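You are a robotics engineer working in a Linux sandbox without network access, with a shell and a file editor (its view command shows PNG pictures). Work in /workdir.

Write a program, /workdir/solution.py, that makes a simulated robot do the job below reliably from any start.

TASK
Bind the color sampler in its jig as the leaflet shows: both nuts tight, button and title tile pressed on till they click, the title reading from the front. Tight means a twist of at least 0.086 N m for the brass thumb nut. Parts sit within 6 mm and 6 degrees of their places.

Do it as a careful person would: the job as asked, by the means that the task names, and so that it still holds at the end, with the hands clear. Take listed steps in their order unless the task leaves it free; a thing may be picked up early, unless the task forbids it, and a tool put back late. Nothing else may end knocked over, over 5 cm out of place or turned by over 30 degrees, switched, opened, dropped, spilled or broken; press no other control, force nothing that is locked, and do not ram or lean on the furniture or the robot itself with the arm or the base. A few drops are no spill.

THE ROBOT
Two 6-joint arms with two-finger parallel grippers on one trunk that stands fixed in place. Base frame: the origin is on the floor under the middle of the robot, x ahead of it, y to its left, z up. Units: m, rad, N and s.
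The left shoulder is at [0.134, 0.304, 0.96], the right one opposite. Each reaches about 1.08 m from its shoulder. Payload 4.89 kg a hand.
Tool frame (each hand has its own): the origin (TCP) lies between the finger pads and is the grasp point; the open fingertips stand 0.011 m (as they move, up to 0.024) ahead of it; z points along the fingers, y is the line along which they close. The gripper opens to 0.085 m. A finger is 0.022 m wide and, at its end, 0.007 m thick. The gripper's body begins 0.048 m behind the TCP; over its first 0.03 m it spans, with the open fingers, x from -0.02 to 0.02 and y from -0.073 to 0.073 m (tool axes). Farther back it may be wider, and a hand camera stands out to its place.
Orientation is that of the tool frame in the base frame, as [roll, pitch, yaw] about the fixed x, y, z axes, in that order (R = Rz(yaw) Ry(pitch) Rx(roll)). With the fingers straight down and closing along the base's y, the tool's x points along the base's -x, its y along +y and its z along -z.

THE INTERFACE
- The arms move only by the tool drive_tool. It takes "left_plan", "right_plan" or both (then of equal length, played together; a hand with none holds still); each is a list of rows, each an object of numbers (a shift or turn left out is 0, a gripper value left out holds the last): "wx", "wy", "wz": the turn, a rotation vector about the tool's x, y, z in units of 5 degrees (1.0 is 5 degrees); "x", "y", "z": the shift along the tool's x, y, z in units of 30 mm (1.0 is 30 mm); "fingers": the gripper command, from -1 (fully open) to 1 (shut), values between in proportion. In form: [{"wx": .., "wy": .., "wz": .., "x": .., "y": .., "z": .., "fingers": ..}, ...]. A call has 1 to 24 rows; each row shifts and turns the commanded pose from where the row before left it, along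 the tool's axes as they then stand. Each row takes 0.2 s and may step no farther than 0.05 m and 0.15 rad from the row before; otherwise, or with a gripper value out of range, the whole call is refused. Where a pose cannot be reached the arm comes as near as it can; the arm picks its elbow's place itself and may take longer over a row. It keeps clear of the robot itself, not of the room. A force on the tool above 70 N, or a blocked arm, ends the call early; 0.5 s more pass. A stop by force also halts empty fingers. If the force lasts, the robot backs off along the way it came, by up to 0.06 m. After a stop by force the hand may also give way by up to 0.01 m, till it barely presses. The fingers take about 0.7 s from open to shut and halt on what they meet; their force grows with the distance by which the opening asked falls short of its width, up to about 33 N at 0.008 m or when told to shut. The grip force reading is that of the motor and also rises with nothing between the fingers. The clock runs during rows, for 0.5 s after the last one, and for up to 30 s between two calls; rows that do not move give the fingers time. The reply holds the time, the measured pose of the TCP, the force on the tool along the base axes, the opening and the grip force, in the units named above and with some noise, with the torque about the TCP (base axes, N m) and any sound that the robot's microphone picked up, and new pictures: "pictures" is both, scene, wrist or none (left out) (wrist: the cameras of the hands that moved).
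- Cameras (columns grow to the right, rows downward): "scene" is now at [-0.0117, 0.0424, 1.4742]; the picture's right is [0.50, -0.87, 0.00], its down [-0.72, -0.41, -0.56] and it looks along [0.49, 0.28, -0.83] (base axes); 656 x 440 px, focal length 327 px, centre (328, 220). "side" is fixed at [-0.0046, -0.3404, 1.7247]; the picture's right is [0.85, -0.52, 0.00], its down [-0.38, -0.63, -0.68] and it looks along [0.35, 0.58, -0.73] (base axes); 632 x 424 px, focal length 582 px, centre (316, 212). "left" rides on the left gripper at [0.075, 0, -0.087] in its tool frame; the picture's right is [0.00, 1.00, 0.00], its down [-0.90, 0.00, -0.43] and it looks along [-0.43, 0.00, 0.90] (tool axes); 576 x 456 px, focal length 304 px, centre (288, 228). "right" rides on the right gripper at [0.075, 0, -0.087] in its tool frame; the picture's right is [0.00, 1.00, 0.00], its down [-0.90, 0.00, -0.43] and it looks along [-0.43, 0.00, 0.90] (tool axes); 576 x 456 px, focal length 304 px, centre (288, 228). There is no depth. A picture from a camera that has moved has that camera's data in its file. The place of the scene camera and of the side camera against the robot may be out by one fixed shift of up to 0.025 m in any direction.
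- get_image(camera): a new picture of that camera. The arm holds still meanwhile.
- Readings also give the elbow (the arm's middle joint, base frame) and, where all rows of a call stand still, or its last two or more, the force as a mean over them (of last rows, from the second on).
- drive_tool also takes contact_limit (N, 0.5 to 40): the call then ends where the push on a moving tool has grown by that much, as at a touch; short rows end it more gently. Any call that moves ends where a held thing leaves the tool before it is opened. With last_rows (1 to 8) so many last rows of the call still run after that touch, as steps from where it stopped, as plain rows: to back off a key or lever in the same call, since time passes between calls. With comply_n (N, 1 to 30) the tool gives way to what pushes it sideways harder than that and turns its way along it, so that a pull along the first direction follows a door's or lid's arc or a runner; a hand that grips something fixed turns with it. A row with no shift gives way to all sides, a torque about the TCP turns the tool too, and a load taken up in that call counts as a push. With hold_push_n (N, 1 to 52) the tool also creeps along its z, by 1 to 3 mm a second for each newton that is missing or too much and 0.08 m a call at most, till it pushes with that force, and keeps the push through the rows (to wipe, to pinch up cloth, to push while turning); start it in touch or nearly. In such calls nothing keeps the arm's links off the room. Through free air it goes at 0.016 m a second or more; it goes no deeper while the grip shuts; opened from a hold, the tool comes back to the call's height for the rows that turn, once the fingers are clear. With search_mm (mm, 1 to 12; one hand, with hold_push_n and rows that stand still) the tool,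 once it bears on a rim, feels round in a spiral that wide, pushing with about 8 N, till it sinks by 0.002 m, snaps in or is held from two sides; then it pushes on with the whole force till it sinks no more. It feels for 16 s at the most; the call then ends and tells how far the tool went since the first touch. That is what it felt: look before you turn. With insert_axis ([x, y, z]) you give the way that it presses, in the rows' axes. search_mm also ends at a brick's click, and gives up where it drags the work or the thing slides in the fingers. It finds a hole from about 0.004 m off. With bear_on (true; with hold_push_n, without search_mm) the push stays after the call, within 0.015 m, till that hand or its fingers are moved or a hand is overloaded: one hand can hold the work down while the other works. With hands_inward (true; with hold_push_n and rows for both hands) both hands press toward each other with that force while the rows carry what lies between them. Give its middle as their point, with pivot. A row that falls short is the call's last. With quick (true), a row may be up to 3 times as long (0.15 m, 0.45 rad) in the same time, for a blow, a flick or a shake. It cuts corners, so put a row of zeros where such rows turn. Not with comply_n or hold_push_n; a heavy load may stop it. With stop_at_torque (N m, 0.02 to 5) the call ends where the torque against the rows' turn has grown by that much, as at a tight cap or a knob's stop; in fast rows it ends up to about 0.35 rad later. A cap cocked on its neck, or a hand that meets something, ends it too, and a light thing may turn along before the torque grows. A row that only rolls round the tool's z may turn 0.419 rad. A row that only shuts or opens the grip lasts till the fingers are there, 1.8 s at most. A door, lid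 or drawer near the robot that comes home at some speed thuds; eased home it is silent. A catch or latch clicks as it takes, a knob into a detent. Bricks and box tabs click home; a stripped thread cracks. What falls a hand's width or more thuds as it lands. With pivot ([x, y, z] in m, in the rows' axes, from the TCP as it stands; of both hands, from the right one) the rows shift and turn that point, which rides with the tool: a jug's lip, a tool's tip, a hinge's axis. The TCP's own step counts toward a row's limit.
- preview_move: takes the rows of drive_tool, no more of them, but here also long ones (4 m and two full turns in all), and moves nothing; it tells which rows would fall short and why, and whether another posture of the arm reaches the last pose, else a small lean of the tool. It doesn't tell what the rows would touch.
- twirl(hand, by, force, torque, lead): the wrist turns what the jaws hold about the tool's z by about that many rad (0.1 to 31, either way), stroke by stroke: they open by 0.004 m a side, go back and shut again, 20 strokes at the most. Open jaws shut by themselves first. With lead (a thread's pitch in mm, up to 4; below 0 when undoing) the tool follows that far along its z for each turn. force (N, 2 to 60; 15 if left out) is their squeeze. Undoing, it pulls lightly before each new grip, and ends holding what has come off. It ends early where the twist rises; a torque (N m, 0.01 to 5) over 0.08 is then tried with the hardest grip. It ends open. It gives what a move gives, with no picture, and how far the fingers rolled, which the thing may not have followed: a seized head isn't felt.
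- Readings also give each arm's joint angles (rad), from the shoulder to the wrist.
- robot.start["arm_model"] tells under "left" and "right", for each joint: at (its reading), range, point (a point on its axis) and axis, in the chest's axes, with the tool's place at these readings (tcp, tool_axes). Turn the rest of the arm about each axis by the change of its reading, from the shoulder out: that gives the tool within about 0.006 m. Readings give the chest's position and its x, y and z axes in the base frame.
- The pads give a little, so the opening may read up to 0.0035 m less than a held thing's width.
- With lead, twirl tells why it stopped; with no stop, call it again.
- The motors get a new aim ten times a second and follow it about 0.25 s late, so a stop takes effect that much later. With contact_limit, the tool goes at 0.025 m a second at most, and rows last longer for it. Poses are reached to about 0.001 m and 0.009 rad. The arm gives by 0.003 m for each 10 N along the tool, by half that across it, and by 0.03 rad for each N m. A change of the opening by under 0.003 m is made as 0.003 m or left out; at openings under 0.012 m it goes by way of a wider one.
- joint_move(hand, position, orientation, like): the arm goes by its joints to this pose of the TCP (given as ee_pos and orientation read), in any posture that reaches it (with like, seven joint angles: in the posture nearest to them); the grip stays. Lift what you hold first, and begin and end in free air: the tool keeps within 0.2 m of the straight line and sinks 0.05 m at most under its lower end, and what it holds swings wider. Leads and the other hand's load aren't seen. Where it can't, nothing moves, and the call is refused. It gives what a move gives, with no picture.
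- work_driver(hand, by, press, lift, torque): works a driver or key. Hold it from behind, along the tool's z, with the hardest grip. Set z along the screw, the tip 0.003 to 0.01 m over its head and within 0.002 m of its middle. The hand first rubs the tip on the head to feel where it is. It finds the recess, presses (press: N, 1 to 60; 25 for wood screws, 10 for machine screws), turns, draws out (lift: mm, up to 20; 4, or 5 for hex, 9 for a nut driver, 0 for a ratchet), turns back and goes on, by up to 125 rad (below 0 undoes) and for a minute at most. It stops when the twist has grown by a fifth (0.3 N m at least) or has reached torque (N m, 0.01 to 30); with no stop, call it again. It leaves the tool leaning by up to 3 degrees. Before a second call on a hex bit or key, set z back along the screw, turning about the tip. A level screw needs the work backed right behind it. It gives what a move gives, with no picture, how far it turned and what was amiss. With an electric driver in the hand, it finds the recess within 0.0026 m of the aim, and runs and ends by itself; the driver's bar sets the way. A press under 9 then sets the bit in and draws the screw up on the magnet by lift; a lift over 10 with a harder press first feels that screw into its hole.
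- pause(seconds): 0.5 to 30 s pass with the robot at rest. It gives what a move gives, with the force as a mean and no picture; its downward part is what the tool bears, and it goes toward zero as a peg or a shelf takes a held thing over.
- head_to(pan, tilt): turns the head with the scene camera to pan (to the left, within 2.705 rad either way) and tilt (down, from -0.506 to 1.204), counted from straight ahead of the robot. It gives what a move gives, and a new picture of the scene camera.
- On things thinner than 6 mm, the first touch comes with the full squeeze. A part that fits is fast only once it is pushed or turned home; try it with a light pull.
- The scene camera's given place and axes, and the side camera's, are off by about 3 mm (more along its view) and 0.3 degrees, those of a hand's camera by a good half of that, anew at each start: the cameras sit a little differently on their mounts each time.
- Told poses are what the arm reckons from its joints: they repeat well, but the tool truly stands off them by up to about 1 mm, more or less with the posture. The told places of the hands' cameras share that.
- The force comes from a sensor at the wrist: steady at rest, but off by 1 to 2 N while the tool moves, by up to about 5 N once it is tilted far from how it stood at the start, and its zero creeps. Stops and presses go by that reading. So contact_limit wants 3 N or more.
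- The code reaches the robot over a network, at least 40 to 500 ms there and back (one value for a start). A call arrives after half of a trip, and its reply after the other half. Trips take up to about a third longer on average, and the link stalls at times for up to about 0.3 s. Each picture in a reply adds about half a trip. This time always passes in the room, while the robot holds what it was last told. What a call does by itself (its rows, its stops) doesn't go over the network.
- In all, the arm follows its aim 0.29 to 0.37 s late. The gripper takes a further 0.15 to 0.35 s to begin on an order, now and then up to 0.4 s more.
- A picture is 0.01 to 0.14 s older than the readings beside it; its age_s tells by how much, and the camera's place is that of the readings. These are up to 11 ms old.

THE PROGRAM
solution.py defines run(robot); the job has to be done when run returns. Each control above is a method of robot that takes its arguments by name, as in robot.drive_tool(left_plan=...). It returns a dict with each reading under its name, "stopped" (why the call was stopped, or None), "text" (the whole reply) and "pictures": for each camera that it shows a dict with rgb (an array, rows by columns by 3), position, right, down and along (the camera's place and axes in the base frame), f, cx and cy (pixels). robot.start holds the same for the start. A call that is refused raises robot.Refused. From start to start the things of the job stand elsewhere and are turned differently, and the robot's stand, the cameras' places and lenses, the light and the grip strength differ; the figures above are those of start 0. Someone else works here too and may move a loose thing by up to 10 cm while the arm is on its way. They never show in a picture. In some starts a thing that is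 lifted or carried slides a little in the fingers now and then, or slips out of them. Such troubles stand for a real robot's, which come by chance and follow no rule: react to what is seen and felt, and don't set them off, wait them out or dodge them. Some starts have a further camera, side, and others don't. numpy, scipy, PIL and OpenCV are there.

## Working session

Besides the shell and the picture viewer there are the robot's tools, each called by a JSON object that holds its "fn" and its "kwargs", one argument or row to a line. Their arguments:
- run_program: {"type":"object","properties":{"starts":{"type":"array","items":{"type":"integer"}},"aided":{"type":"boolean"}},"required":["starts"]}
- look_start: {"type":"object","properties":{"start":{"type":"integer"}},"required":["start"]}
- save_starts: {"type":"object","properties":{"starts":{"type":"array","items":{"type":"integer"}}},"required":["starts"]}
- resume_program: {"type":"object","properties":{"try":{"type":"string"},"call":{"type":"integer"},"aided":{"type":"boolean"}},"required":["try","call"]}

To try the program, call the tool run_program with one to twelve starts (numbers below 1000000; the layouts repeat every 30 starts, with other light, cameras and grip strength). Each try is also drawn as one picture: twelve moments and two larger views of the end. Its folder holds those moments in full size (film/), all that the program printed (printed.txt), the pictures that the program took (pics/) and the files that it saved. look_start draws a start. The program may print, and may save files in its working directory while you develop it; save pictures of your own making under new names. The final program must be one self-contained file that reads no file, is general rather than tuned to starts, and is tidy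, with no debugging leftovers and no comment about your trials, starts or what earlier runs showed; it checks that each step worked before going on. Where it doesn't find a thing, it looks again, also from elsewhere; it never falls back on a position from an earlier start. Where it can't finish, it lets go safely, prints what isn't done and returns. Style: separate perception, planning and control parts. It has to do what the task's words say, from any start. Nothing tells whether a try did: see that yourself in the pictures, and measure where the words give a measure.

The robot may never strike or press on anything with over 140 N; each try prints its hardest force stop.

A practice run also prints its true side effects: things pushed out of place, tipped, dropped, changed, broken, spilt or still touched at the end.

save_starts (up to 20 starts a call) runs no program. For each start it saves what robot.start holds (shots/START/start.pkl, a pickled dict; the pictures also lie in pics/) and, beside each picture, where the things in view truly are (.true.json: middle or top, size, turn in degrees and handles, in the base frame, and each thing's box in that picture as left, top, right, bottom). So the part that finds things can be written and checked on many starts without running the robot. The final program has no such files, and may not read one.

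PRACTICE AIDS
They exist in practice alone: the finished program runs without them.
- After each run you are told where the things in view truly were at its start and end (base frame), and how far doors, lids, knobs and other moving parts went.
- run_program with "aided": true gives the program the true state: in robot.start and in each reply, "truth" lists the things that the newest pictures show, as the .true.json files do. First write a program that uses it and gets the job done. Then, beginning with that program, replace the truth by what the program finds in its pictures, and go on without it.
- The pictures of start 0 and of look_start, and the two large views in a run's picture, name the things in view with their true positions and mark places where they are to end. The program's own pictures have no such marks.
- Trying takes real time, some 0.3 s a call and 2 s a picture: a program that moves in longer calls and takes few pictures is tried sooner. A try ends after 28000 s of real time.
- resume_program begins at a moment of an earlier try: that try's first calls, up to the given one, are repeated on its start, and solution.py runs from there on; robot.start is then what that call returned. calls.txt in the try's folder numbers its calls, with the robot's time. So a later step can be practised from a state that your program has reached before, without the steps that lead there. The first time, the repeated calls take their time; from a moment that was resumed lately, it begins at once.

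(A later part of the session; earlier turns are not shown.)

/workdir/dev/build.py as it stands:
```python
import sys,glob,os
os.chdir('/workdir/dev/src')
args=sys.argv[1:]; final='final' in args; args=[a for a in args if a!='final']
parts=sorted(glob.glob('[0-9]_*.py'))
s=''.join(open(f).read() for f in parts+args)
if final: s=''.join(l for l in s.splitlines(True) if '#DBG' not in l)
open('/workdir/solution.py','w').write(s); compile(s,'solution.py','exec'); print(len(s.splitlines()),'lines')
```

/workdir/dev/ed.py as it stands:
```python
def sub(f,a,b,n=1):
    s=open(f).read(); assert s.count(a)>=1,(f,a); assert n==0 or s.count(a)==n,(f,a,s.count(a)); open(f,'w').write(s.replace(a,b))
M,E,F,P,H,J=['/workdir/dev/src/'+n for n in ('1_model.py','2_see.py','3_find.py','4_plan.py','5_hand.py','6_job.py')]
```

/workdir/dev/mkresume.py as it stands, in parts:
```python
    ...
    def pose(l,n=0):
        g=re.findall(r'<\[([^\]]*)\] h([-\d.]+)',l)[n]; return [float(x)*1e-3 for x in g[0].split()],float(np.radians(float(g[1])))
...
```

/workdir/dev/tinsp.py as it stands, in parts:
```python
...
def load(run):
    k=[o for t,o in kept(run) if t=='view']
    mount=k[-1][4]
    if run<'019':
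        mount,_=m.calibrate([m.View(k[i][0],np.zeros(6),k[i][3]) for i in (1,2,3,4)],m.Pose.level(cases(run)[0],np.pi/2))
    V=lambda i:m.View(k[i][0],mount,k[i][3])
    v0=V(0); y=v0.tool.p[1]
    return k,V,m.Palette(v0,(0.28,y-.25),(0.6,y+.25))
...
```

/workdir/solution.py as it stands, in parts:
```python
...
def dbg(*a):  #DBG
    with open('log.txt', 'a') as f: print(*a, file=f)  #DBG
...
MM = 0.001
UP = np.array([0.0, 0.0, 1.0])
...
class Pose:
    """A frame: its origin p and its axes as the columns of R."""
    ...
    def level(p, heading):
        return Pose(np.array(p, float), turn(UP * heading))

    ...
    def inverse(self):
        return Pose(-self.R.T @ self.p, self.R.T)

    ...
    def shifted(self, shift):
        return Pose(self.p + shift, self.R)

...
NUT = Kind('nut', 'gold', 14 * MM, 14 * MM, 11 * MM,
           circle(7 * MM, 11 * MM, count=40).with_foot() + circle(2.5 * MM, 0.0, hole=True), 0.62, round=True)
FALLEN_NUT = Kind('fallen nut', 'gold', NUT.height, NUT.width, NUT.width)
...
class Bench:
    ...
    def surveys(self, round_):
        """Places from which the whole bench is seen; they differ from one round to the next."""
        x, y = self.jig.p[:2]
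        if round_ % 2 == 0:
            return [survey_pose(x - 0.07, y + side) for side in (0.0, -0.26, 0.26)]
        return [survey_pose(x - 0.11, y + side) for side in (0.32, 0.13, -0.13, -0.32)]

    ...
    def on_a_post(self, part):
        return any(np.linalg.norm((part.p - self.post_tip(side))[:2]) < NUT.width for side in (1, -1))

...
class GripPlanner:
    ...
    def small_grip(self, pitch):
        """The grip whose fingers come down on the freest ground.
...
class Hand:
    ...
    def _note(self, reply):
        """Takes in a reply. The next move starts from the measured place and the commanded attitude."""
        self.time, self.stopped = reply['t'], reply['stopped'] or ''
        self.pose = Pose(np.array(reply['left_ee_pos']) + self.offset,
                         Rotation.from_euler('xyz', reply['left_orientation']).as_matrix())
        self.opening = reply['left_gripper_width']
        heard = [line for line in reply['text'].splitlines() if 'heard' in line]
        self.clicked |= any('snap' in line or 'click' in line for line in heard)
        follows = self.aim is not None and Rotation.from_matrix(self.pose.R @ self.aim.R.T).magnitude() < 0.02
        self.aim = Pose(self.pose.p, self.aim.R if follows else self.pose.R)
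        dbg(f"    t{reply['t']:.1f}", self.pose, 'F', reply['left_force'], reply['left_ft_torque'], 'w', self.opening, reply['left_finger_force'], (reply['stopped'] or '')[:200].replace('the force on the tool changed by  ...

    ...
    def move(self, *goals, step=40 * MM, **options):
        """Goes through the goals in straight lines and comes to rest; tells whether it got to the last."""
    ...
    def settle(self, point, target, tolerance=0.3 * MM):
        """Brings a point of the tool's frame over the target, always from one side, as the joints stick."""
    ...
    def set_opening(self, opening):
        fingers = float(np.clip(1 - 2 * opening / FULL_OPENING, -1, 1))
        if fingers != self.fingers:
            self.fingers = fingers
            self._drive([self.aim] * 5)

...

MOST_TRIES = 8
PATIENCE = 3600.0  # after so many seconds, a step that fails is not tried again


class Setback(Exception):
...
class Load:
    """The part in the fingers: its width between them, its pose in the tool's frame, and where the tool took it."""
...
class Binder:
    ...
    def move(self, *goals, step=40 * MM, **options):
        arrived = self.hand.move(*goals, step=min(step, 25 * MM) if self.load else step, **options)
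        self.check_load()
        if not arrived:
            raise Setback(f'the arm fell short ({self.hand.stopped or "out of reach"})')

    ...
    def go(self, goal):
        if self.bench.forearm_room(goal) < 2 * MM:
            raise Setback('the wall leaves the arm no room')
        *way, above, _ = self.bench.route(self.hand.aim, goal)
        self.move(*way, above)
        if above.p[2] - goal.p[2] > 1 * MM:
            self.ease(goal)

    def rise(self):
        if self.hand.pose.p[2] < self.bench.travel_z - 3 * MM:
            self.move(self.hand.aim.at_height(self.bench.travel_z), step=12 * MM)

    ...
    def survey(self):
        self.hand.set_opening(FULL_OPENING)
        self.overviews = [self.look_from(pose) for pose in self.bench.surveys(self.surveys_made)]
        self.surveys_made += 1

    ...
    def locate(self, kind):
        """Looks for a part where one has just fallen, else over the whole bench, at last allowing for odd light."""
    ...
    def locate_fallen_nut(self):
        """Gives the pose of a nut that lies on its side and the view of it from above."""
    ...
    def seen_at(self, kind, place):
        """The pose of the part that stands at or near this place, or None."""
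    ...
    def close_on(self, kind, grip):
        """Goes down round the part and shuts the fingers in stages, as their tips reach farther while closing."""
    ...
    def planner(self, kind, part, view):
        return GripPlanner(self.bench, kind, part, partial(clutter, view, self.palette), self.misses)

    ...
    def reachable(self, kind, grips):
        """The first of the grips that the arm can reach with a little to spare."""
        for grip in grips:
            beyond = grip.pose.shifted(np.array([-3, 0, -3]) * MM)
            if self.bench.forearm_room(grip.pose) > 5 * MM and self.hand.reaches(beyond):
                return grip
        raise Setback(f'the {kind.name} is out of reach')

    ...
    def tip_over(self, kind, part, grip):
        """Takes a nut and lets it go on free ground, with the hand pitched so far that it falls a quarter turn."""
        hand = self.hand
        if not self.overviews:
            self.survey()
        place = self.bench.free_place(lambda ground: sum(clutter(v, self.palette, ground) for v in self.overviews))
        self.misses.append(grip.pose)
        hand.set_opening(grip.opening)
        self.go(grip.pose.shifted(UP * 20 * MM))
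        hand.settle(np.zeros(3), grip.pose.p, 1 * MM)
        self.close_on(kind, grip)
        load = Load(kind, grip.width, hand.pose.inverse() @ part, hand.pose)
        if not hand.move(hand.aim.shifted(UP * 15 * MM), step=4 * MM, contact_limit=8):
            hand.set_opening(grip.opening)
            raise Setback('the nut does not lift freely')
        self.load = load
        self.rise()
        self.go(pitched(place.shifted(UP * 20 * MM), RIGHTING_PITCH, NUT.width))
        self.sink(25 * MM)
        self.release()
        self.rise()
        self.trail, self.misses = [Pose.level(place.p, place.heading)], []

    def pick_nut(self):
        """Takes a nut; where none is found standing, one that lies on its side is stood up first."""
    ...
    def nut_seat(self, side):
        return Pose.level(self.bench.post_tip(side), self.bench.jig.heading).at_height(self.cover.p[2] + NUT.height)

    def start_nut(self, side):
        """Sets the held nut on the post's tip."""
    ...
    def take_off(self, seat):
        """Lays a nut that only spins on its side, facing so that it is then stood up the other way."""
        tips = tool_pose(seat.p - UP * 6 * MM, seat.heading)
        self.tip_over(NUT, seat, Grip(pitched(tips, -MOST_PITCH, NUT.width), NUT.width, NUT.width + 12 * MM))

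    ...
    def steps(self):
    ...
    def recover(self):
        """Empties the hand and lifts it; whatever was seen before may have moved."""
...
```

View /workdir/runs/037_start13/film.png

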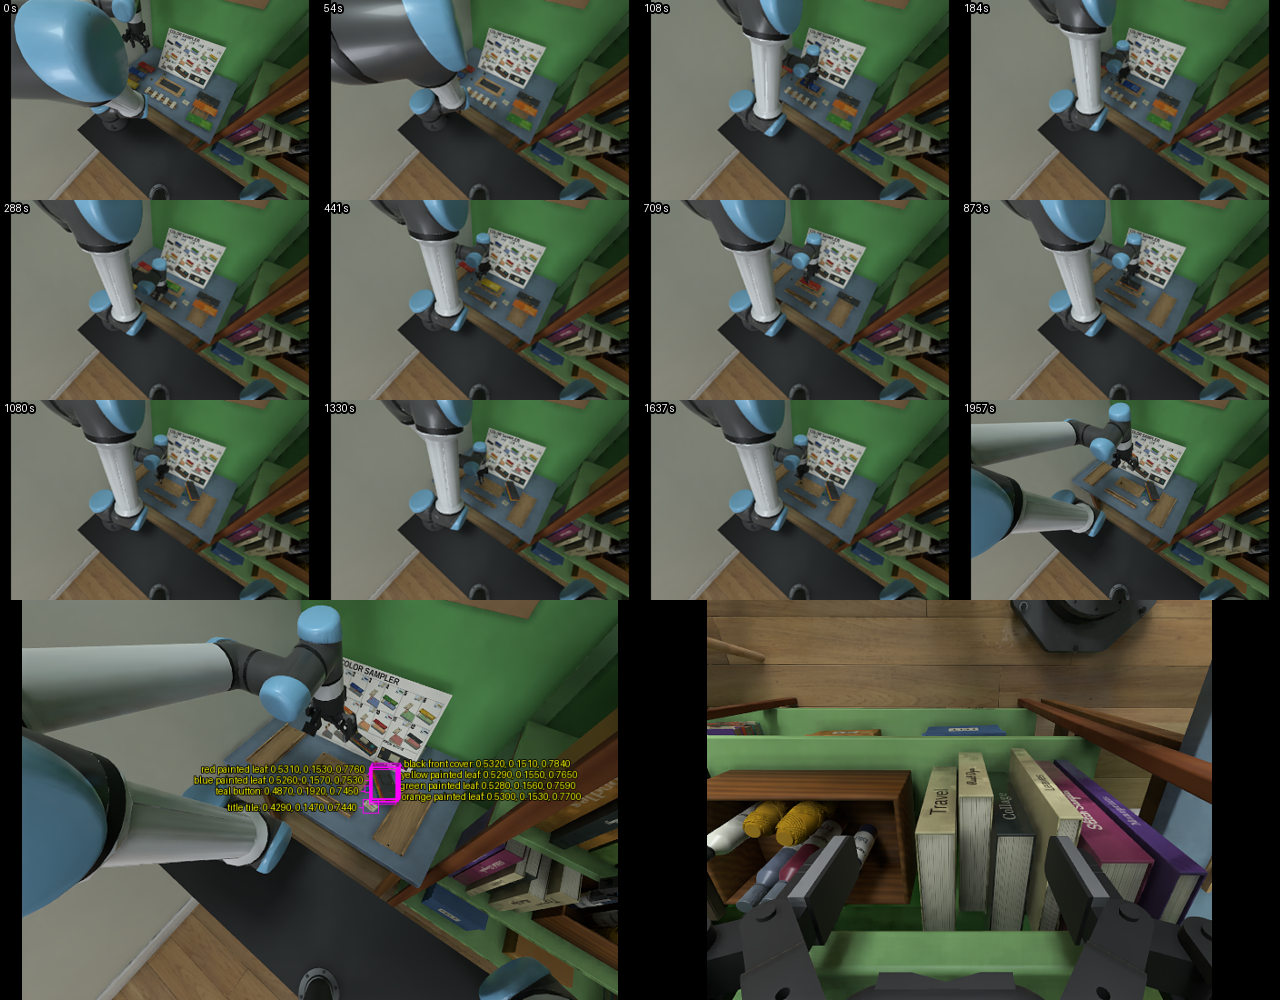

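```bash
cd /workdir/runs; for r in 037_start8 037_start13 036_start200; do echo $r; ls -l --time-style=+%H:%M $r/pics/*_left.png | awk '{print $6}' | sort | uniq -c | awk '{printf "%s:%s ",$2,$1}'; echo; done; grep -l "FALLEN" */log.txt | tr '\n' ' '; echo; grep -h "does not take the thread" */printed.txt | wc -l; grep -l "does not take the thread\|does not get tight" */printed.txt; cd /workdir; python3 - <<'EOF'
import json,glob
f=sorted(glob.glob('shots/*/pics/*left*.true.json')+glob.glob('shots/*/pics/*scene*.true.json'))[0]
d=json.load(open(f)); d=d if isinstance(d,list) else d.get('things',d)
print([x for x in d if 'nut' in json.dumps(x)][:1])
EOF
```

```text
037_start8
00:00:143 
037_start13
00:00:198 
036_start200
00:00:137 
029_start121/log.txt 030_start121/log.txt 031_start120/log.txt 032_start110/log.txt 
0
032_start110/printed.txt
[{'name': 'brass thumb nut', 'centre': [0.551, 0.414, 0.745], 'size': [0.014, 0.014, 0.011], 'yaw': -12.0, 'tilt': 0, 'foot_top_z': [0.74, 0.751], 'box': [164, 172, 180, 187]}]
```

```bash
cd /workdir; sed -n 124,162p dev/src/4_plan.py; cat dev/src/t4.py; cat dev/src/t3.py
```

```text
    def threaded(self, kind, part):
        """Tells whether both holes of a plate are on the posts."""
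        holes_ = part.apply([(kind.hole_along, side * HOLE_ACROSS, 0) for side in (1, -1)])
        return all(np.linalg.norm((holes_ - self.post_tip(side))[:, :2], axis=1).min() < 2.5 * MM for side in (1, -1))

    def on_a_post(self, part):
        return any(np.linalg.norm((part.p - self.post_tip(side))[:2]) < NUT.width for side in (1, -1))

    def free_place(self, clutter_at):
        """The fingertips' pose over the emptiest place off the jig's right end, where the arm has the most room."""
        places = grid((-50 * MM, -150 * MM), (65 * MM, -130 * MM), 10 * MM, 0.0).reshape(-1, 3)
        places += [*self.jig.p[:2], self.table_z]
        around = grid((-30 * MM, -30 * MM), (26 * MM, 21 * MM), 2 * MM, 4 * MM)
        place = min(places, key=lambda p: clutter_at(p + around).mean())
        return tool_pose(place + UP * NUT.height, RIGHTING_HEADING)

    def floor(self, points):
        """The height of the table, the jig, the stack or the posts under the points."""
        along, across, _ = np.moveaxis(self.jig.inverse().apply(points), -1, 0)
        posts = np.hypot(along - HOLE_ALONG, abs(across) - HOLE_ACROSS) < 4 * MM
        zones = [posts, COVER.distance(along, across) < 1.5 * MM, JIG.distance(along, across) < 1 * MM]
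        heights = [self.jig.p[2] + POST_HEIGHT, self.top_leaf_z + PLATE, self.jig.p[2] - JIG_RIM]
        return np.select(zones, heights, self.table_z)

    def room(self, points):
        """How far the points keep from the leaflet and the walls."""
        x, y, z = (points - [*self.jig.p[:2], self.table_z]).T
        leaflet = np.max([LEAFLET_FOOT + LEAFLET_SLOPE * z - x, LEAFLET_SIDES[0] - y, y - LEAFLET_SIDES[1]], axis=0)
        return float(min(leaflet.min(), (y - WALL_SIDES[0]).min(), (WALL_SIDES[1] - y).min()))

    def forearm_room(self, pose):
        return self.room(forearm_end(pose)[None])

    def clearance(self, pose, opening):
        """How far the hand and the forearm keep from the leaflet, the walls and the finished stack."""
        points = np.vstack([pose.apply(hand_hull(opening)), forearm_end(pose)])
        along, across, up = self.jig.inverse().apply(points).T
        return min(self.room(points), float(np.maximum(COVER.distance(along, across), up - POST_HEIGHT).min()))

LEAF = plate_outline(PLATE_LENGTH, HOLE_ALONG)
BUTTON = circle((0,0,0), 11*MM, 9*MM, count=48)
TILE = rectangle(46*MM, 32*MM, 8*MM, spacing=1.5*MM)
def run(robot):
    robot = Shim(robot); hand = Hand(robot); H=np.pi/2
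    hand.mount = np.array([-1.8066,1.625,-0.9526,-0.7393,-1.6211,-0.3057])*1e-3
    jig = Pose.level([0.4893,0.3656,0.752], H)
    def tr(n): dbg([(t['centre'],t['yaw'],t['tilt'],t['foot_top_z']) for t in hand.truth if n in t['name']])
    vs=[]
    for a in (0,-0.075,-0.133):
        hand.move(tool_pose(jig.apply([a,0,0.09]),H)); hand.rest(); vs.append(hand.look())
    f = fit_outline(vs, LEAF, jig.shifted(UP*0.033), [2*MM,2*MM,1*MM,.02,.02,.03],(3,2,1.5)); dbg('cover', f); cover=f.pose
    for name, xy, h, outline, height, width, along in (('button',(0.563,0.269),2*H,BUTTON,9.5*MM,22*MM,STUD_ALONG),('tile',(0.444,0.224),np.radians(74),TILE,8*MM,32*MM,0)):
        part = Pose.level([*xy, TABLE_Z+height], h)
        hand.set_opening(width+14*MM)
        hand.move(hand.aim.at_height(0.84), tool_pose(part.apply([-0.075,0,0.085]),h)); hand.rest()
        f = fit_outline([hand.look()], outline, part, [5*MM,5*MM,2*MM,0,0,0.1*(name=='tile')]); dbg(name, f); part = f.pose; h=part.heading
        grip = tool_pose(part.at_height(TABLE_Z + 3*MM + tip_reach(width)).p, h)
        hand.move(grip.at_height(0.83), grip.shifted(UP*12*MM)); hand.settle(np.zeros(3), grip.p, 0.8*MM); hand.sink(hand.pose.p[2]-grip.p[2], 5, 3*MM)
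        hand.set_opening(0); held = hand.pose.inverse() @ part; dbg('held', held)
        target = cover.apply([along,0,0])
        goal = Pose.level(target + UP*(height + 10*MM), cover.heading) @ held.inverse()
        hand.move(hand.aim.at_height(0.845), goal.at_height(0.845), goal, step=25*MM); hand.rest()
        v = hand.look(); v.clear[:]=1
        f = fit_outline([v], outline, v.tool @ held, [2*MM,2*MM,0.3*MM,0,0,0.05*(name=='tile')], (4,3,2,1.5)); held=v.tool.inverse() @ f.pose; dbg('inhand', f, held)
        hand.move(Pose.level(target + UP*(height + 10*MM), cover.heading) @ held.inverse())
        hand.settle(held.p, target, 0.35*MM)
        def gap(): dbg('GAP', (hand.pose.apply(held.p)[2]-height-cover.p[2])*1e3)
        hand.sink(14*MM, 4); gap(); hand.look(); tr(name)
        for push in (6,12,18,24,30):
            hand._drive([hand.aim]*8, hold_push_n=push); gap()
            if 'click' in hand.reply['text']: dbg(hand.reply.keys()); break
        hand.look(); tr(name)
        hand.set_opening(width+10*MM); hand.move(hand.aim.at_height(0.85)); hand.look(); tr(name)
LEAF = plate_outline(PLATE_LENGTH, HOLE_ALONG)
NUT = circle((0,0,0), 7*MM, 11*MM, count=40) + circle((0,0,0), 2.5*MM, 11*MM, hole=True)
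def run(robot):
    robot = Shim(robot); hand = Hand(robot); H=np.pi/2
    hand.mount = np.array([-1.8066,1.625,-0.9526,-0.7393,-1.6211,-0.3057])*1e-3
    jig = Pose.level([0.4893,0.3656,0.752], H)
    hand.move(tool_pose(jig.p+UP*0.085,H)); hand.rest()
    v = hand.look()
    posts = fit_outline([v], posts_outline(), jig, [2*MM, 2*MM, 0.3*MM, 0, 0, 0.01], (3,2,1.5)); dbg('posts', posts)
    for side, xy, h in ((1,(0.468,0.484),H),):
        nut = Pose.level([*xy, 0.751], h)
        hand.set_opening(28*MM)
        hand.move(hand.aim.at_height(0.84), tool_pose(nut.apply([-0.075,0,0.075]),h)); hand.rest()
        f = fit_outline([hand.look()], NUT, nut, [5*MM,5*MM,0.5*MM,0,0,0]); dbg('nut', f); nut = f.pose
        grip = tool_pose(nut.p + [0,4*MM,0] + UP*(tip_reach(14*MM) - 7.5*MM), h)
        hand.move(grip.at_height(0.83), grip.shifted(UP*12*MM)); hand.settle(np.zeros(3), grip.p, 0.8*MM); hand.sink(hand.pose.p[2]-grip.p[2], 5, 3*MM)
        hand.set_opening(0); v = hand.look(); held = v.tool.inverse() @ nut; dbg('held', held)
        target = posts.pose.apply([HOLE_ALONG, side*HOLE_ACROSS, POST_HEIGHT])
        goal = tool_pose(target + [0,4*MM,0] + UP*(held.p[2] + 11*MM + 3*MM), H)
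        hand.move(hand.aim.at_height(0.845), goal.at_height(0.845), goal, step=25*MM); hand.rest()
        v = hand.look(); v.clear[:]=1
        f = fit_outline([v], NUT, v.tool @ held, [2*MM,2*MM,0.3*MM,0,0,0], (4,3,2,1.5)); dbg('inhand', f, v.tool.inverse() @ f.pose)
        held = v.tool.inverse() @ f.pose; hand.settle(held.p, target, 0.35*MM)
        hand.sink(14*MM, 3); dbg('nut bottom', hand.pose.p[2]-held.p[2]-11*MM)
        hand.look(); hand.set_opening(24*MM); hand.move(hand.aim.at_height(0.7945+0.0252)); hand.settle(np.zeros(3), target, 0.4*MM); hand.look(); dbg([(t['centre'],t['yaw'],t['tilt']) for t in hand.truth if 'nut' in t['name']])
        for by, tq in ((31,0.12),(31,0.12),(3,0.12),(3,0.16)):
            dbg('twirl'); r = hand._note(robot.twirl(hand='left', by=by, lead=1.0, torque=tq)); 
            hand.look(); dbg([(t['centre'],t['yaw'],t['tilt']) for t in hand.truth if 'nut' in t['name']])
    hand.move(hand.aim.at_height(0.85)); hand.move(tool_pose(jig.p+UP*0.09,H)); hand.rest(); hand.look()
    hand.move(tool_pose(jig.apply([0.08,0,0.085]),H)); hand.rest(); hand.look()
```

```bash
cd /workdir/runs; cat 032_start110/printed.txt; grep -n "FALLEN\|=====\|SETBACK\|twirl\|SEEN nut" 032_start110/log.txt | cut -c1-200 | head -50; for r in 029_start121 030_start121 031_start120; do echo "== $r"; cat $r/printed.txt; grep "FALLEN\|=====\|SETBACK\|SEEN nut" $r/log.txt | cut -c1-160 | head -20; done; ls /workdir/dev/*.py /workdir/dev/src; ls -l --time-style=full-iso 036_start200 035_start180 033_start151| awk '{print $7,$9}'
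```

```text
Trying to screw on the second nut: the nut does not get tight.
Trying to screw on the second nut: the nut does not get tight.
Trying to screw on the second nut: the nut does not get tight.
Trying to screw on the second nut: the nut does not get tight.
Trying to screw on the second nut: the nut does not get tight.
Trying to screw on the second nut: the nut does not get tight.
Trying to screw on the second nut: the nut does not get tight.
Trying to screw on the second nut: the nut does not get tight.
Not done: screw on the second nut
2:===== screw on the second nut 0
61:FALLEN [(<[383.54 386.71 746.24] h162.00 lean[0. 0.]>, 0.86)]
160:  twirl
167:  twirl
188:  twirl
201:  twirl
208:  twirl
215:  twirl
217:SETBACK screw on the second nut the nut does not get tight t 2767.1
220:===== screw on the second nut 1
229:SEEN nut Fit(pose=<[508.3  432.56 797.25] h90.00 lean[0. 0.]>, support=0.8757634201221473, count=129) True off [0.756  0.8466 1.3739]
239:  twirl
252:  twirl
259:  twirl
272:  twirl
285:  twirl
292:  twirl
294:SETBACK screw on the second nut the nut does not get tight t 3199.5
297:===== screw on the second nut 2
306:SEEN nut Fit(pose=<[507.19 432.48 796.74] h90.00 lean[0. 0.]>, support=0.8146898103503696, count=129) True off [-0.3501  0.7666  0.865 ]
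316:  twirl
323:  twirl
339:  twirl
360:  twirl
367:  twirl
374:  twirl
376:SETBACK screw on the second nut the nut does not get tight t 3634.6
379:===== screw on the second nut 3
388:SEEN nut Fit(pose=<[508.09 430.9  797.06] h90.00 lean[0. 0.]>, support=0.7774465971187282, count=127) True off [ 0.5462 -0.8149  1.1838]
404:  twirl
411:  twirl
418:  twirl
425:  twirl
432:  twirl
442:  twirl
444:SETBACK screw on the second nut the nut does not get tight t 4059.0
447:===== screw on the second nut 4
456:SEEN nut Fit(pose=<[507.67 431.59 797.09] h90.00 lean[0. 0.]>, support=0.8110614340122536, count=127) True off [ 0.1261 -0.1212  1.2103]
472:  twirl
488:  twirl
509:  twirl
522:  twirl
529:  twirl
550:  twirl
552:SETBACK screw on the second nut the nut does not get tight t 4514.4
555:===== screw on the second nut 5
564:SEEN nut Fit(pose=<[508.21 430.72 796.67] h90.00 lean[0. 0.]>, support=0.7904040404040403, count=126) True off [ 0.6737 -0.9921  0.7896]
586:  twirl
593:  twirl
603:  twirl
== 029_start121
Trying to screw on the second nut: the arm fell short (stopped in row 21 (left hand): the arm was blocked (hand on something outside); the commanded pose is now the measured one).
Trying to screw on the second nut: the arm fell short (stopped in row 21 (left hand): the arm was blocked (hand on something outside); the commanded pose is now the measured one).
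Trying to screw on the second nut: the fingers missed the fallen nut.
Trying to screw on the second nut: the arm fell short (stopped in row 19 (left hand): the arm was blocked (hand on something outside); the commanded pose is now the measured one).
Trying to screw on the second nut: the fingers missed the fallen nut.
Trying to screw on the second nut: the fingers missed the fallen nut.
Trying to screw on the second nut: the fingers missed the fallen nut.
Trying to screw on the second nut: the fingers missed the fallen nut.
Not done: screw on the second nut
===== screw on the second nut 0
FALLEN [(<[383.94 405.89 746.61] h156.00 lean[0. 0.]>, 0.85)]
SETBACK screw on the second nut the arm fell short (stopped in row 21 (left hand): the arm was blocked (hand on something outside); the commanded pose is now th
===== screw on the second nut 1
SEEN nut Fit(pose=<[508.34 383.39 794.45] h89.97 lean[0. 0.]>, support=0.18502415458937196, count=129) False off [ 0.3673  0.5125 -1.6971]
FALLEN [(<[383.94 406.89 746.61] h162.00 lean[0. 0.]>, 0.85)]
SETBACK screw on the second nut the arm fell short (stopped in row 21 (left hand): the arm was blocked (hand on something outside); the commanded pose is now th
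===== screw on the second nut 2
SEEN nut Fit(pose=<[508.11 383.15 794.3 ] h89.97 lean[0. 0.]>, support=0.16111939062758737, count=127) False off [ 0.1296  0.2727 -1.8457]
FALLEN [(<[384.94 406.89 746.61] h0.00 lean[0. 0.]>, 0.84)]
SETBACK screw on the second nut the fingers missed the fallen nut t 2014.8
===== screw on the second nut 3
SEEN nut Fit(pose=<[508.23 383.49 794.19] h89.97 lean[0. 0.]>, support=0.1748366013071895, count=128) False off [ 0.2518  0.6124 -1.9569]
FALLEN [(<[384.94 405.89 746.61] h0.00 lean[0. 0.]>, 0.85)]
SETBACK screw on the second nut the arm fell short (stopped in row 19 (left hand): the arm was blocked (hand on something outside); the commanded pose is now th
===== screw on the second nut 4
SEEN nut Fit(pose=<[508.33 383.32 797.38] h89.97 lean[0. 0.]>, support=0.1051498592482199, count=127) False off [0.3538 0.4358 1.232 ]
FALLEN [(<[384.94 405.89 746.61] h0.00 lean[0. 0.]>, 0.82)]
SETBACK screw on the second nut the fingers missed the fallen nut t 2262.2
===== screw on the second nut 5
== 030_start121
The sampler is bound.
===== screw on the second nut 0
FALLEN [(<[383.94 405.89 746.61] h156.00 lean[0. 0.]>, 0.84)]
SEEN nut Fit(pose=<[508.32 382.86 797.65] h89.97 lean[0. 0.]>, support=0.7908594138102334, count=127) True off [ 0.3443 -0.0232  1.5017]
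== 031_start120
The sampler is bound.
===== screw on the second nut 0
FALLEN [(<[593.3  390.87 746.85] h24.00 lean[0. 0.]>, 0.91)]
SEEN nut Fit(pose=<[508.45 432.48 797.24] h89.99 lean[0. 0.]>, support=0.7976460697772173, count=126) True off [ 0.1376 -0.3871  0.9817]
/workdir/dev/base.py
/workdir/dev/brief.py
/workdir/dev/build.py
/workdir/dev/crop.py
/workdir/dev/cropn.py
/workdir/dev/ds.py
/workdir/dev/ed.py
/workdir/dev/final_A.py
/workdir/dev/final_B.py
/workdir/dev/geo.py
/workdir/dev/jigfit.py
/workdir/dev/last_built.py
/workdir/dev/lib.py
/workdir/dev/mkresume.py
/workdir/dev/mont.py
/workdir/dev/pl.py
/workdir/dev/showv.py
/workdir/dev/stats.py
/workdir/dev/sup.py
/workdir/dev/ta.py
/workdir/dev/tb.py
/workdir/dev/tb2.py
/workdir/dev/tb3.py
/workdir/dev/tbm.py
/workdir/dev/tbut.py
/workdir/dev/tcal.py
/workdir/dev/tcol.py
/workdir/dev/tcov.py
/workdir/dev/tcov2.py
/workdir/dev/tcov3.py
/workdir/dev/tcov4.py
/workdir/dev/tcov5.py
/workdir/dev/tcr2.py
/workdir/dev/tcream.py
/workdir/dev/tend.py
/workdir/dev/tfall.py
/workdir/dev/thb.py
/workdir/dev/theld.py
/workdir/dev/tinsp.py
/workdir/dev/tmeas.py
/workdir/dev/tperch.py
/workdir/dev/tsearch.py
/workdir/dev/tsil.py
/workdir/dev/tsmall.py

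/workdir/dev/src:
0_head.py
1_model.py
2_see.py
3_find.py
4_plan.py
5_hand.py
6_job.py
dropper.py
hang.py
leaner.py
only1.py
pitchy.py
probe.py
resume.py
shim.py
spinner.py
t1.py
t2.py
t3.py
t4.py
 
 
00:00:00.000000000 calls.txt
06:34:36.459873034 film
00:00:00.000000000 film.png
06:33:43.777459198 pics
06:33:47.165099246 printed.txt
05:54:38.961298315 solution.py
 
 
 
00:00:00.000000000 calls.txt
07:52:48.592097348 film
00:00:00.000000000 film.png
07:52:16.693853120 pics
07:52:19.180095942 printed.txt
07:21:29.591548948 solution.py
 
 
 
00:00:00.000000000 calls.txt
08:35:04.220218567 film
00:00:00.000000000 film.png
08:34:02.457076313 pics
08:34:07.364215849 printed.txt
07:58:24.244881913 solution.py
```

```bash
cd /workdir/dev; python3 - <<'EOF'
from ed import *
sub(H,'''        self.opening = reply['left_gripper_width']
''','''        self.opening, self.burden = reply['left_gripper_width'], -reply['left_force'][2]
''')
sub(J,'''        hand.settle(np.zeros(3), grip.pose.p, 1 * MM)
        self.close_on(kind, grip)
        load = Load(kind, grip.width, hand.pose.inverse() @ part, hand.pose)
        if not hand.move(hand.aim.shifted(UP * 15 * MM), step=4 * MM, contact_limit=8):
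            hand.set_opening(grip.opening)
''','''        hand.settle(np.zeros(3), grip.pose.p, 1 * MM)
        unladen = hand.burden
        self.close_on(kind, grip)
        load = Load(kind, grip.width, hand.pose.inverse() @ part, hand.pose)
        lifted = hand.move(hand.aim.shifted(UP * 15 * MM), step=4 * MM, contact_limit=8)
        dbg('BURDEN', hand.burden - unladen, lifted)  #DBG
        if not lifted or hand.burden - unladen > MOST_NUT_BURDEN:
            hand.move(load.origin, step=4 * MM, contact_limit=8)
            hand.set_opening(grip.opening)
''')
sub(J,'''PATIENCE = 3600.0  # after so many seconds, a step that fails is not tried again
''','''PATIENCE = 3600.0  # after so many seconds, a step that fails is not tried again
MOST_NUT_BURDEN = 1.3  # a nut that weighs more newtons has caught the thread and takes the stack along
''')
EOF
cat > src/spinner.py <<'EOF'


def ONLY(b, steps):
    def truth(tag):
        b.go(b.bench.surveys(0)[0])
        print(tag, round(b.hand.time), [(t['centre'], t['yaw'], t['tilt']) for t in b.hand.robot.get_image(camera='left')['truth'] if 'nut' in t['name']])
        b.overviews = []
    b.is_fitted = lambda kind, part: b.bench.on_a_post(part)
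    def other(tries):
        b.cover = b.bench.jig
        b.pick_nut(); b.start_nut(-1); b.rise()
    def lay(tries):
        part, view = b.locate(NUT)
        b.take_off(Pose.level(part.p, b.bench.jig.heading))
        truth('laid')
    def invert(tries):
        b.survey()
        part, view = b.locate_fallen_nut()
        b.tip_over(FALLEN_NUT, part, b.reachable(FALLEN_NUT, [b.planner(FALLEN_NUT, part, view).small_grip(0.0)]))
        truth('stood up')
    def on(tries):
        b.pick_nut(); b.start_nut(1); b.rise()
        truth('on post')
    def off(tries):
        placed = b.seen_at(NUT, b.nut_seat(1))
        print('seen low', placed)
        if placed:
            b.take_off(b.nut_seat(1))
            truth('taken off')
            b.recover()
            on(0)
    return [steps[0], ('other', other), ('lay', lay), ('invert', invert), ('on', on), ('off', off)]
EOF
python3 build.py spinner.py; sed -i 's/^MOST_TRIES = 8/MOST_TRIES = 2/' ../solution.py; cd ../runs; for r in 030_start121 031_start120 032_start110; do awk '/FALLEN/{f=1} f{print; n++} n>34{exit}' $r/log.txt | grep -o "F \[[^]]*\].* w [0-9.]*" | awk '{printf "%s(%s) ",$4,$NF}'; echo; done
```

```text
1768 lines
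-0.6](0.0256) -0.6](0.0256) 0.2](0.0256) -0.5](0.0256) -0.7](0.0176) -0.8](0.014) -0.4](0.0132) -0.6](0.0132) -0.5](0.0132) 1.4](0.0132) 1.3](0.0132) 2.4](0.0132) 2.3](0.0132) 2.2](0.0256) 1.6](0.0256) 
-0.1](0.0265) 0.2](0.0265) 0.8](0.0265) 0.4](0.0265) 0.5](0.0185) 0.4](0.0137) 0.5](0.0132) 0.5](0.0132) -0.3](0.0132) 0.7](0.0132) 0.8](0.0132) 0.9](0.0132) 1.9](0.0132) 1.3](0.0265) 0.4](0.0265) 
-0.4](0.0255) -0.2](0.0255) 0.2](0.0255) -0.2](0.0255) 0.1](0.0177) 0.1](0.0136) -0.1](0.0133) -0.1](0.0133) -1.1](0.0133) -0.7](0.0133) -0.4](0.0133) 0.3](0.0133) 0.5](0.0133) 0.0](0.0265) -0.1](0.0265) 
```

{"fn": "run_program", "kwargs": {
  "starts": [3,11,15,18],
  "aided": true
}}

```text
start 3: the program ran to its end; ended at 334 s after 144 calls; force stops 0; side effects: none; picture: runs/038_start3/film.png
truly, at the start (base frame, m): blue painted leaf middle [0.468, 0.608, 0.757], turned -82.0 degrees; cream spacer strip middle [0.36, 0.424, 0.755], turned -94.0 degrees; green painted leaf middle [0.348, 0.012, 0.757], turned -87.0 degrees; cream spacer strip middle [0.36, 0.37, 0.755], turned -90.0 degrees; yellow painted leaf middle [0.353, 0.595, 0.757], turned -81.0 degrees; cream spacer strip middle [0.356, 0.325, 0.755], turned -87.0 degrees; orange painted leaf middle [0.433, 0.011, 0.757], turned -89.0 degrees; cream spacer strip middle [0.36, 0.26, 0.755], turned -90.0 degrees; red painted leaf middle [0.569, 0.617, 0.757], turned -93.0 degrees; cream spacer strip middle [0.36, 0.205, 0.755], turned -90.0 degrees; black front cover middle [0.545, 0.03, 0.758], turned -90.0 degrees; brass thumb nut middle [0.563, 0.481, 0.745], turned -79.0 degrees; brass thumb nut middle [0.495, 0.462, 0.745], turned -105.0 degrees; title tile middle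 [0.41, 0.138, 0.744], turned -52.0 degrees; teal button middle [0.421, 0.239, 0.745], turned -62.0 degrees; black sample album middle [0.535, -0.373, 1.088], turned -90.0 degrees
truly, at the end (base frame, m): blue painted leaf middle [0.468, 0.608, 0.757], turned -82.0 degrees; cream spacer strip middle [0.36, 0.424, 0.755], turned -94.0 degrees; green painted leaf middle [0.348, 0.012, 0.757], turned -87.0 degrees; cream spacer strip middle [0.36, 0.37, 0.755], turned -90.0 degrees; yellow painted leaf middle [0.353, 0.595, 0.757], turned -81.0 degrees; cream spacer strip middle [0.356, 0.325, 0.755], turned -87.0 degrees; orange painted leaf middle [0.433, 0.011, 0.757], turned -89.0 degrees; cream spacer strip middle [0.36, 0.26, 0.755], turned -90.0 degrees; red painted leaf middle [0.569, 0.617, 0.757], turned -93.0 degrees; cream spacer strip middle [0.36, 0.205, 0.755], turned -90.0 degrees; black front cover middle [0.545, 0.03, 0.758], turned -90.0 degrees; brass thumb nut middle [0.47, 0.382, 0.789], turned 19.0 degrees; brass thumb nut middle [0.509, 0.383, 0.797], turned -114.0 degrees; title tile middle [0.41, 0.138, 0.744], turned -52.0 degrees; teal button middle [0.421, 0.239, 0.745], turned -62.0 degrees; black sample album middle [0.535, -0.373, 1.088], turned -90.0 degrees
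laid 170 [([0.547, 0.174, 0.747], -35.0, 90), ([0.509, 0.383, 0.797], -114.0, 0)]
stood up 247 []
on post 318 [([0.47, 0.382, 0.789], 19.0, 179), ([0.509, 0.383, 0.797], -114.0, 0)]
seen low None
The sampler is bound.

start 11: the program ran to its end; ended at 554 s after 260 calls; force stops 0; side effects: none; picture: runs/038_start11/film.png
truly, at the start (base frame, m): blue painted leaf middle [0.458, 0.538, 0.757], turned -91.0 degrees; cream spacer strip middle [0.362, 0.389, 0.755], turned -83.0 degrees; green painted leaf middle [0.333, -0.003, 0.757], turned -85.0 degrees; cream spacer strip middle [0.365, 0.342, 0.755], turned -95.0 degrees; yellow painted leaf middle [0.351, 0.549, 0.757], turned -96.0 degrees; cream spacer strip middle [0.367, 0.29, 0.755], turned -91.0 degrees; orange painted leaf middle [0.426, -0.008, 0.757], turned -88.0 degrees; cream spacer strip middle [0.362, 0.228, 0.755], turned -102.0 degrees; red painted leaf middle [0.542, 0.555, 0.757], turned -90.0 degrees; cream spacer strip middle [0.36, 0.155, 0.755], turned -90.0 degrees; black front cover middle [0.545, -0.02, 0.758], turned -90.0 degrees; brass thumb nut middle [0.578, 0.41, 0.745], turned -95.0 degrees; brass thumb nut middle [0.565, 0.448, 0.745], turned 125.0 degrees; title tile middle [0.494, 0.121, 0.744], turned -90.0 degrees; teal button middle [0.559, 0.131, 0.745], turned 83.0 degrees; black sample album middle [0.527, -0.303, 1.083], turned -90.0 degrees
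truly, at the end (base frame, m): blue painted leaf middle [0.458, 0.538, 0.757], turned -91.0 degrees; cream spacer strip middle [0.362, 0.389, 0.755], turned -83.0 degrees; green painted leaf middle [0.333, -0.003, 0.757], turned -85.0 degrees; cream spacer strip middle [0.365, 0.342, 0.755], turned -95.0 degrees; yellow painted leaf middle [0.351, 0.549, 0.757], turned -96.0 degrees; cream spacer strip middle [0.367, 0.29, 0.755], turned -91.0 degrees; orange painted leaf middle [0.426, -0.008, 0.757], turned -88.0 degrees; cream spacer strip middle [0.362, 0.228, 0.755], turned -102.0 degrees; red painted leaf middle [0.542, 0.555, 0.757], turned -90.0 degrees; cream spacer strip middle [0.36, 0.155, 0.755], turned -90.0 degrees; black front cover middle [0.545, -0.02, 0.758], turned -90.0 degrees; brass thumb nut middle [0.509, 0.333, 0.797], turned 175.0 degrees; brass thumb nut middle [0.471, 0.333, 0.797], turned 159.0 degrees; title tile middle [0.494, 0.121, 0.744], turned -90.0 degrees; teal button middle [0.559, 0.131, 0.745], turned 83.0 degrees; black sample album middle [0.527, -0.303, 1.083], turned -90.0 degrees
laid 162 [([0.509, 0.333, 0.797], 175.0, 0), ([0.438, 0.112, 0.747], 148.0, 90)]
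stood up 231 []
on post 302 [([0.509, 0.333, 0.797], 175.0, 0), ([0.471, 0.333, 0.758], 179.0, 180)]
seen low <[470.57 333.74 763.97] h90.04 lean[0. 0.]>
taken off 375 [([0.509, 0.333, 0.797], 175.0, 0), ([0.439, 0.12, 0.747], 145.0, 90)]
on post 552 [([0.509, 0.333, 0.797], 175.0, 0), ([0.471, 0.333, 0.797], 159.0, 0)]
The sampler is bound.

start 15: the program ran to its end; ended at 287 s after 142 calls; force stops 0; side effects: none; picture: runs/038_start15/film.png
truly, at the start (base frame, m): blue painted leaf middle [0.445, 0.589, 0.757], turned -91.0 degrees; cream spacer strip middle [0.36, 0.425, 0.755], turned -90.0 degrees; green painted leaf middle [0.358, 0.018, 0.757], turned -82.0 degrees; cream spacer strip middle [0.358, 0.356, 0.755], turned -90.0 degrees; yellow painted leaf middle [0.35, 0.609, 0.757], turned -81.0 degrees; cream spacer strip middle [0.36, 0.315, 0.755], turned -90.0 degrees; orange painted leaf middle [0.453, 0.019, 0.757], turned -96.0 degrees; cream spacer strip middle [0.357, 0.263, 0.755], turned -82.0 degrees; red painted leaf middle [0.556, 0.592, 0.757], turned -90.0 degrees; cream spacer strip middle [0.36, 0.205, 0.755], turned -90.0 degrees; black front cover middle [0.545, 0.03, 0.758], turned -90.0 degrees; brass thumb nut middle [0.562, 0.36, 0.745], turned -67.0 degrees; brass thumb nut middle [0.478, 0.466, 0.745], turned -67.0 degrees; title tile middle [0.463, 0.162, 0.744], turned -65.0 degrees; teal button middle [0.418, 0.255, 0.745], turned -85.0 degrees; black sample album middle [0.535, -0.373, 1.088], turned -90.0 degrees
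truly, at the end (base frame, m): blue painted leaf middle [0.445, 0.589, 0.757], turned -91.0 degrees; cream spacer strip middle [0.36, 0.425, 0.755], turned -90.0 degrees; green painted leaf middle [0.358, 0.018, 0.757], turned -82.0 degrees; cream spacer strip middle [0.358, 0.356, 0.755], turned -90.0 degrees; yellow painted leaf middle [0.35, 0.609, 0.757], turned -81.0 degrees; cream spacer strip middle [0.36, 0.315, 0.755], turned -90.0 degrees; orange painted leaf middle [0.453, 0.019, 0.757], turned -96.0 degrees; cream spacer strip middle [0.357, 0.263, 0.755], turned -82.0 degrees; red painted leaf middle [0.556, 0.592, 0.757], turned -90.0 degrees; cream spacer strip middle [0.36, 0.205, 0.755], turned -90.0 degrees; black front cover middle [0.545, 0.03, 0.758], turned -90.0 degrees; brass thumb nut middle [0.509, 0.383, 0.797], turned -142.0 degrees; brass thumb nut middle [0.471, 0.383, 0.758], turned 21.0 degrees; title tile middle [0.463, 0.162, 0.744], turned -65.0 degrees; teal button middle [0.418, 0.255, 0.745], turned -85.0 degrees; black sample album middle [0.535, -0.373, 1.088], turned -90.0 degrees
laid 145 [([0.509, 0.383, 0.797], -142.0, 0), ([0.547, 0.171, 0.747], -35.0, 90)]
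stood up 211 [([0.509, 0.383, 0.797], -142.0, 0), ([0.516, 0.157, 0.745], 32.0, 180)]
on post 274 [([0.509, 0.383, 0.797], -142.0, 0), ([0.471, 0.383, 0.758], 21.0, 180)]
seen low None
The sampler is bound.

start 18: the program ran to its end; ended at 292 s after 144 calls; force stops 0; side effects: none; picture: runs/038_start18/film.png
truly, at the start (base frame, m): blue painted leaf middle [0.458, 0.609, 0.757], turned -92.0 degrees; cream spacer strip middle [0.36, 0.425, 0.755], turned -90.0 degrees; green painted leaf middle [0.332, 0.036, 0.757], turned -97.0 degrees; cream spacer strip middle [0.357, 0.374, 0.755], turned -93.0 degrees; yellow painted leaf middle [0.352, 0.607, 0.757], turned -99.0 degrees; cream spacer strip middle [0.363, 0.301, 0.755], turned -86.0 degrees; orange painted leaf middle [0.424, 0.023, 0.757], turned -90.0 degrees; cream spacer strip middle [0.36, 0.26, 0.755], turned -90.0 degrees; red painted leaf middle [0.546, 0.593, 0.757], turned -88.0 degrees; cream spacer strip middle [0.361, 0.197, 0.755], turned -77.0 degrees; black front cover middle [0.545, 0.03, 0.758], turned -90.0 degrees; brass thumb nut middle [0.506, 0.438, 0.745], turned -17.0 degrees; brass thumb nut middle [0.413, 0.414, 0.745], turned -85.0 degrees; title tile middle [0.469, 0.151, 0.744], turned -108.0 degrees; teal button middle [0.555, 0.245, 0.745], turned -98.0 degrees; black sample album middle [0.535, -0.373, 1.088], turned -90.0 degrees
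truly, at the end (base frame, m): blue painted leaf middle [0.458, 0.609, 0.757], turned -92.0 degrees; cream spacer strip middle [0.364, 0.425, 0.755], turned -92.0 degrees; green painted leaf middle [0.332, 0.036, 0.757], turned -97.0 degrees; cream spacer strip middle [0.357, 0.374, 0.755], turned -93.0 degrees; yellow painted leaf middle [0.352, 0.607, 0.757], turned -99.0 degrees; cream spacer strip middle [0.363, 0.301, 0.755], turned -86.0 degrees; orange painted leaf middle [0.424, 0.023, 0.757], turned -90.0 degrees; cream spacer strip middle [0.36, 0.26, 0.755], turned -90.0 degrees; red painted leaf middle [0.546, 0.593, 0.757], turned -88.0 degrees; cream spacer strip middle [0.361, 0.197, 0.755], turned -77.0 degrees; black front cover middle [0.545, 0.03, 0.758], turned -90.0 degrees; brass thumb nut middle [0.471, 0.383, 0.758], turned -22.0 degrees; brass thumb nut middle [0.509, 0.383, 0.797], turned -67.0 degrees; title tile middle [0.469, 0.151, 0.744], turned -108.0 degrees; teal button middle [0.555, 0.245, 0.745], turned -98.0 degrees; black sample album middle [0.535, -0.373, 1.088], turned -90.0 degrees
laid 154 [([0.548, 0.172, 0.747], -35.0, 90), ([0.509, 0.383, 0.797], -67.0, 0)]
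stood up 222 []
on post 279 [([0.471, 0.383, 0.758], -22.0, 180), ([0.509, 0.383, 0.797], -67.0, 0)]
seen low None
The sampler is bound.
```

```bash
cd /workdir; grep -h "BURDEN" runs/038_*/log.txt | awk '{printf "%.1f/%s ",$2,$3}'; echo; grep -h "SEEN nut" runs/038_*/log.txt | cut -c1-170; python3 dev/build.py final; awk 'length>120' solution.py | wc -l; grep -n "dbg\|DBG\|pickle\|open(\|ONLY" solution.py; grep -n "^MOST_TRIES" solution.py; diff dev/final_B.py solution.py; python3 -m pyflakes solution.py 2>&1 | head; cp solution.py dev/final_C.py
```

```text
0.6/True 1.1/True 0.5/True 0.3/True 1.0/True 0.0/True 0.7/True 0.8/True 0.8/True 1.1/True 
SEEN nut Fit(pose=<[470.57 333.74 763.97] h90.04 lean[0. 0.]>, support=0.7016129032258064, count=134) True off [-0.0686  0.0084  0.8529]
SEEN nut Fit(pose=<[470.71 383.2  763.65] h89.91 lean[0. 0.]>, support=0.6072106261859583, count=130) False off [ 0.1367 -0.3135  0.8643]
SEEN nut Fit(pose=<[469.72 383.83 764.35] h90.09 lean[0. 0.]>, support=0.5440860215053763, count=132) False off [-0.2365  0.7083  1.7875]
SEEN nut Fit(pose=<[470.04 381.79 762.59] h90.06 lean[0. 0.]>, support=0.32334869431643626, count=132) False off [-0.7311 -0.7029 -0.5775]
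1704 lines
0
1101:MOST_TRIES = 8
216,217c216,217
<         """The lights in which to try its colour from close by; in a warm shadow cream looks like wood."""
<         return (0, 1, -1) if self.colour == 'cream' else (0,)
---
>         """The lights in which to try its colour: warm cream looks like wood, and cool black like the bench."""
>         return (0, 1, -1) if self.colour in ('cream', 'black') else (0,)
990c990
<         self.opening = reply['left_gripper_width']
---
>         self.opening, self.burden = reply['left_gripper_width'], -reply['left_force'][2]
1102a1103
> MOST_NUT_BURDEN = 1.3  # a nut that weighs more newtons has caught the thread and takes the stack along
1229c1230
<     def sightings(self, kind):
---
>     def sightings(self, kind, warmths=(0,)):
1237c1238
<             found += search(view, self.palette, kind, bench.low, bench.high, z)
---
>             found += search(view, self.palette, kind, bench.low, bench.high, z, warmths=warmths)
1273c1274
<         """Looks for a part where one has just fallen, else over the whole bench."""
---
>         """Looks for a part where one has just fallen, else over the whole bench, at last allowing for odd light."""
1282c1283
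<             for sighting in self.sightings(kind):
---
>             for sighting in self.sightings(kind, kind.warmths if round_ == 2 else (0,)):
1430a1432
>         unladen = hand.burden
1433c1435,1437
<         if not hand.move(hand.aim.shifted(UP * 15 * MM), step=4 * MM, contact_limit=8):
---
>         lifted = hand.move(hand.aim.shifted(UP * 15 * MM), step=4 * MM, contact_limit=8)
>         if not lifted or hand.burden - unladen > MOST_NUT_BURDEN:
>             hand.move(load.origin, step=4 * MM, contact_limit=8)
python3.13: No module named pyflakes
```

```bash
cd /workdir/dev; python3 - <<'EOF'
from ed import *
sub(J,'MOST_NUT_BURDEN = 1.3 ','MOST_NUT_BURDEN = 1.7 ')
EOF
cd ..; python3 dev/build.py final; awk 'length>120' solution.py | wc -l; grep -n "MOST_NUT_BURDEN" solution.py; cp solution.py dev/final_C.py
```

```text
1704 lines
0
1103:MOST_NUT_BURDEN = 1.7  # a nut that weighs more newtons has caught the thread and takes the stack along
1436:        if not lifted or hand.burden - unladen > MOST_NUT_BURDEN:
```

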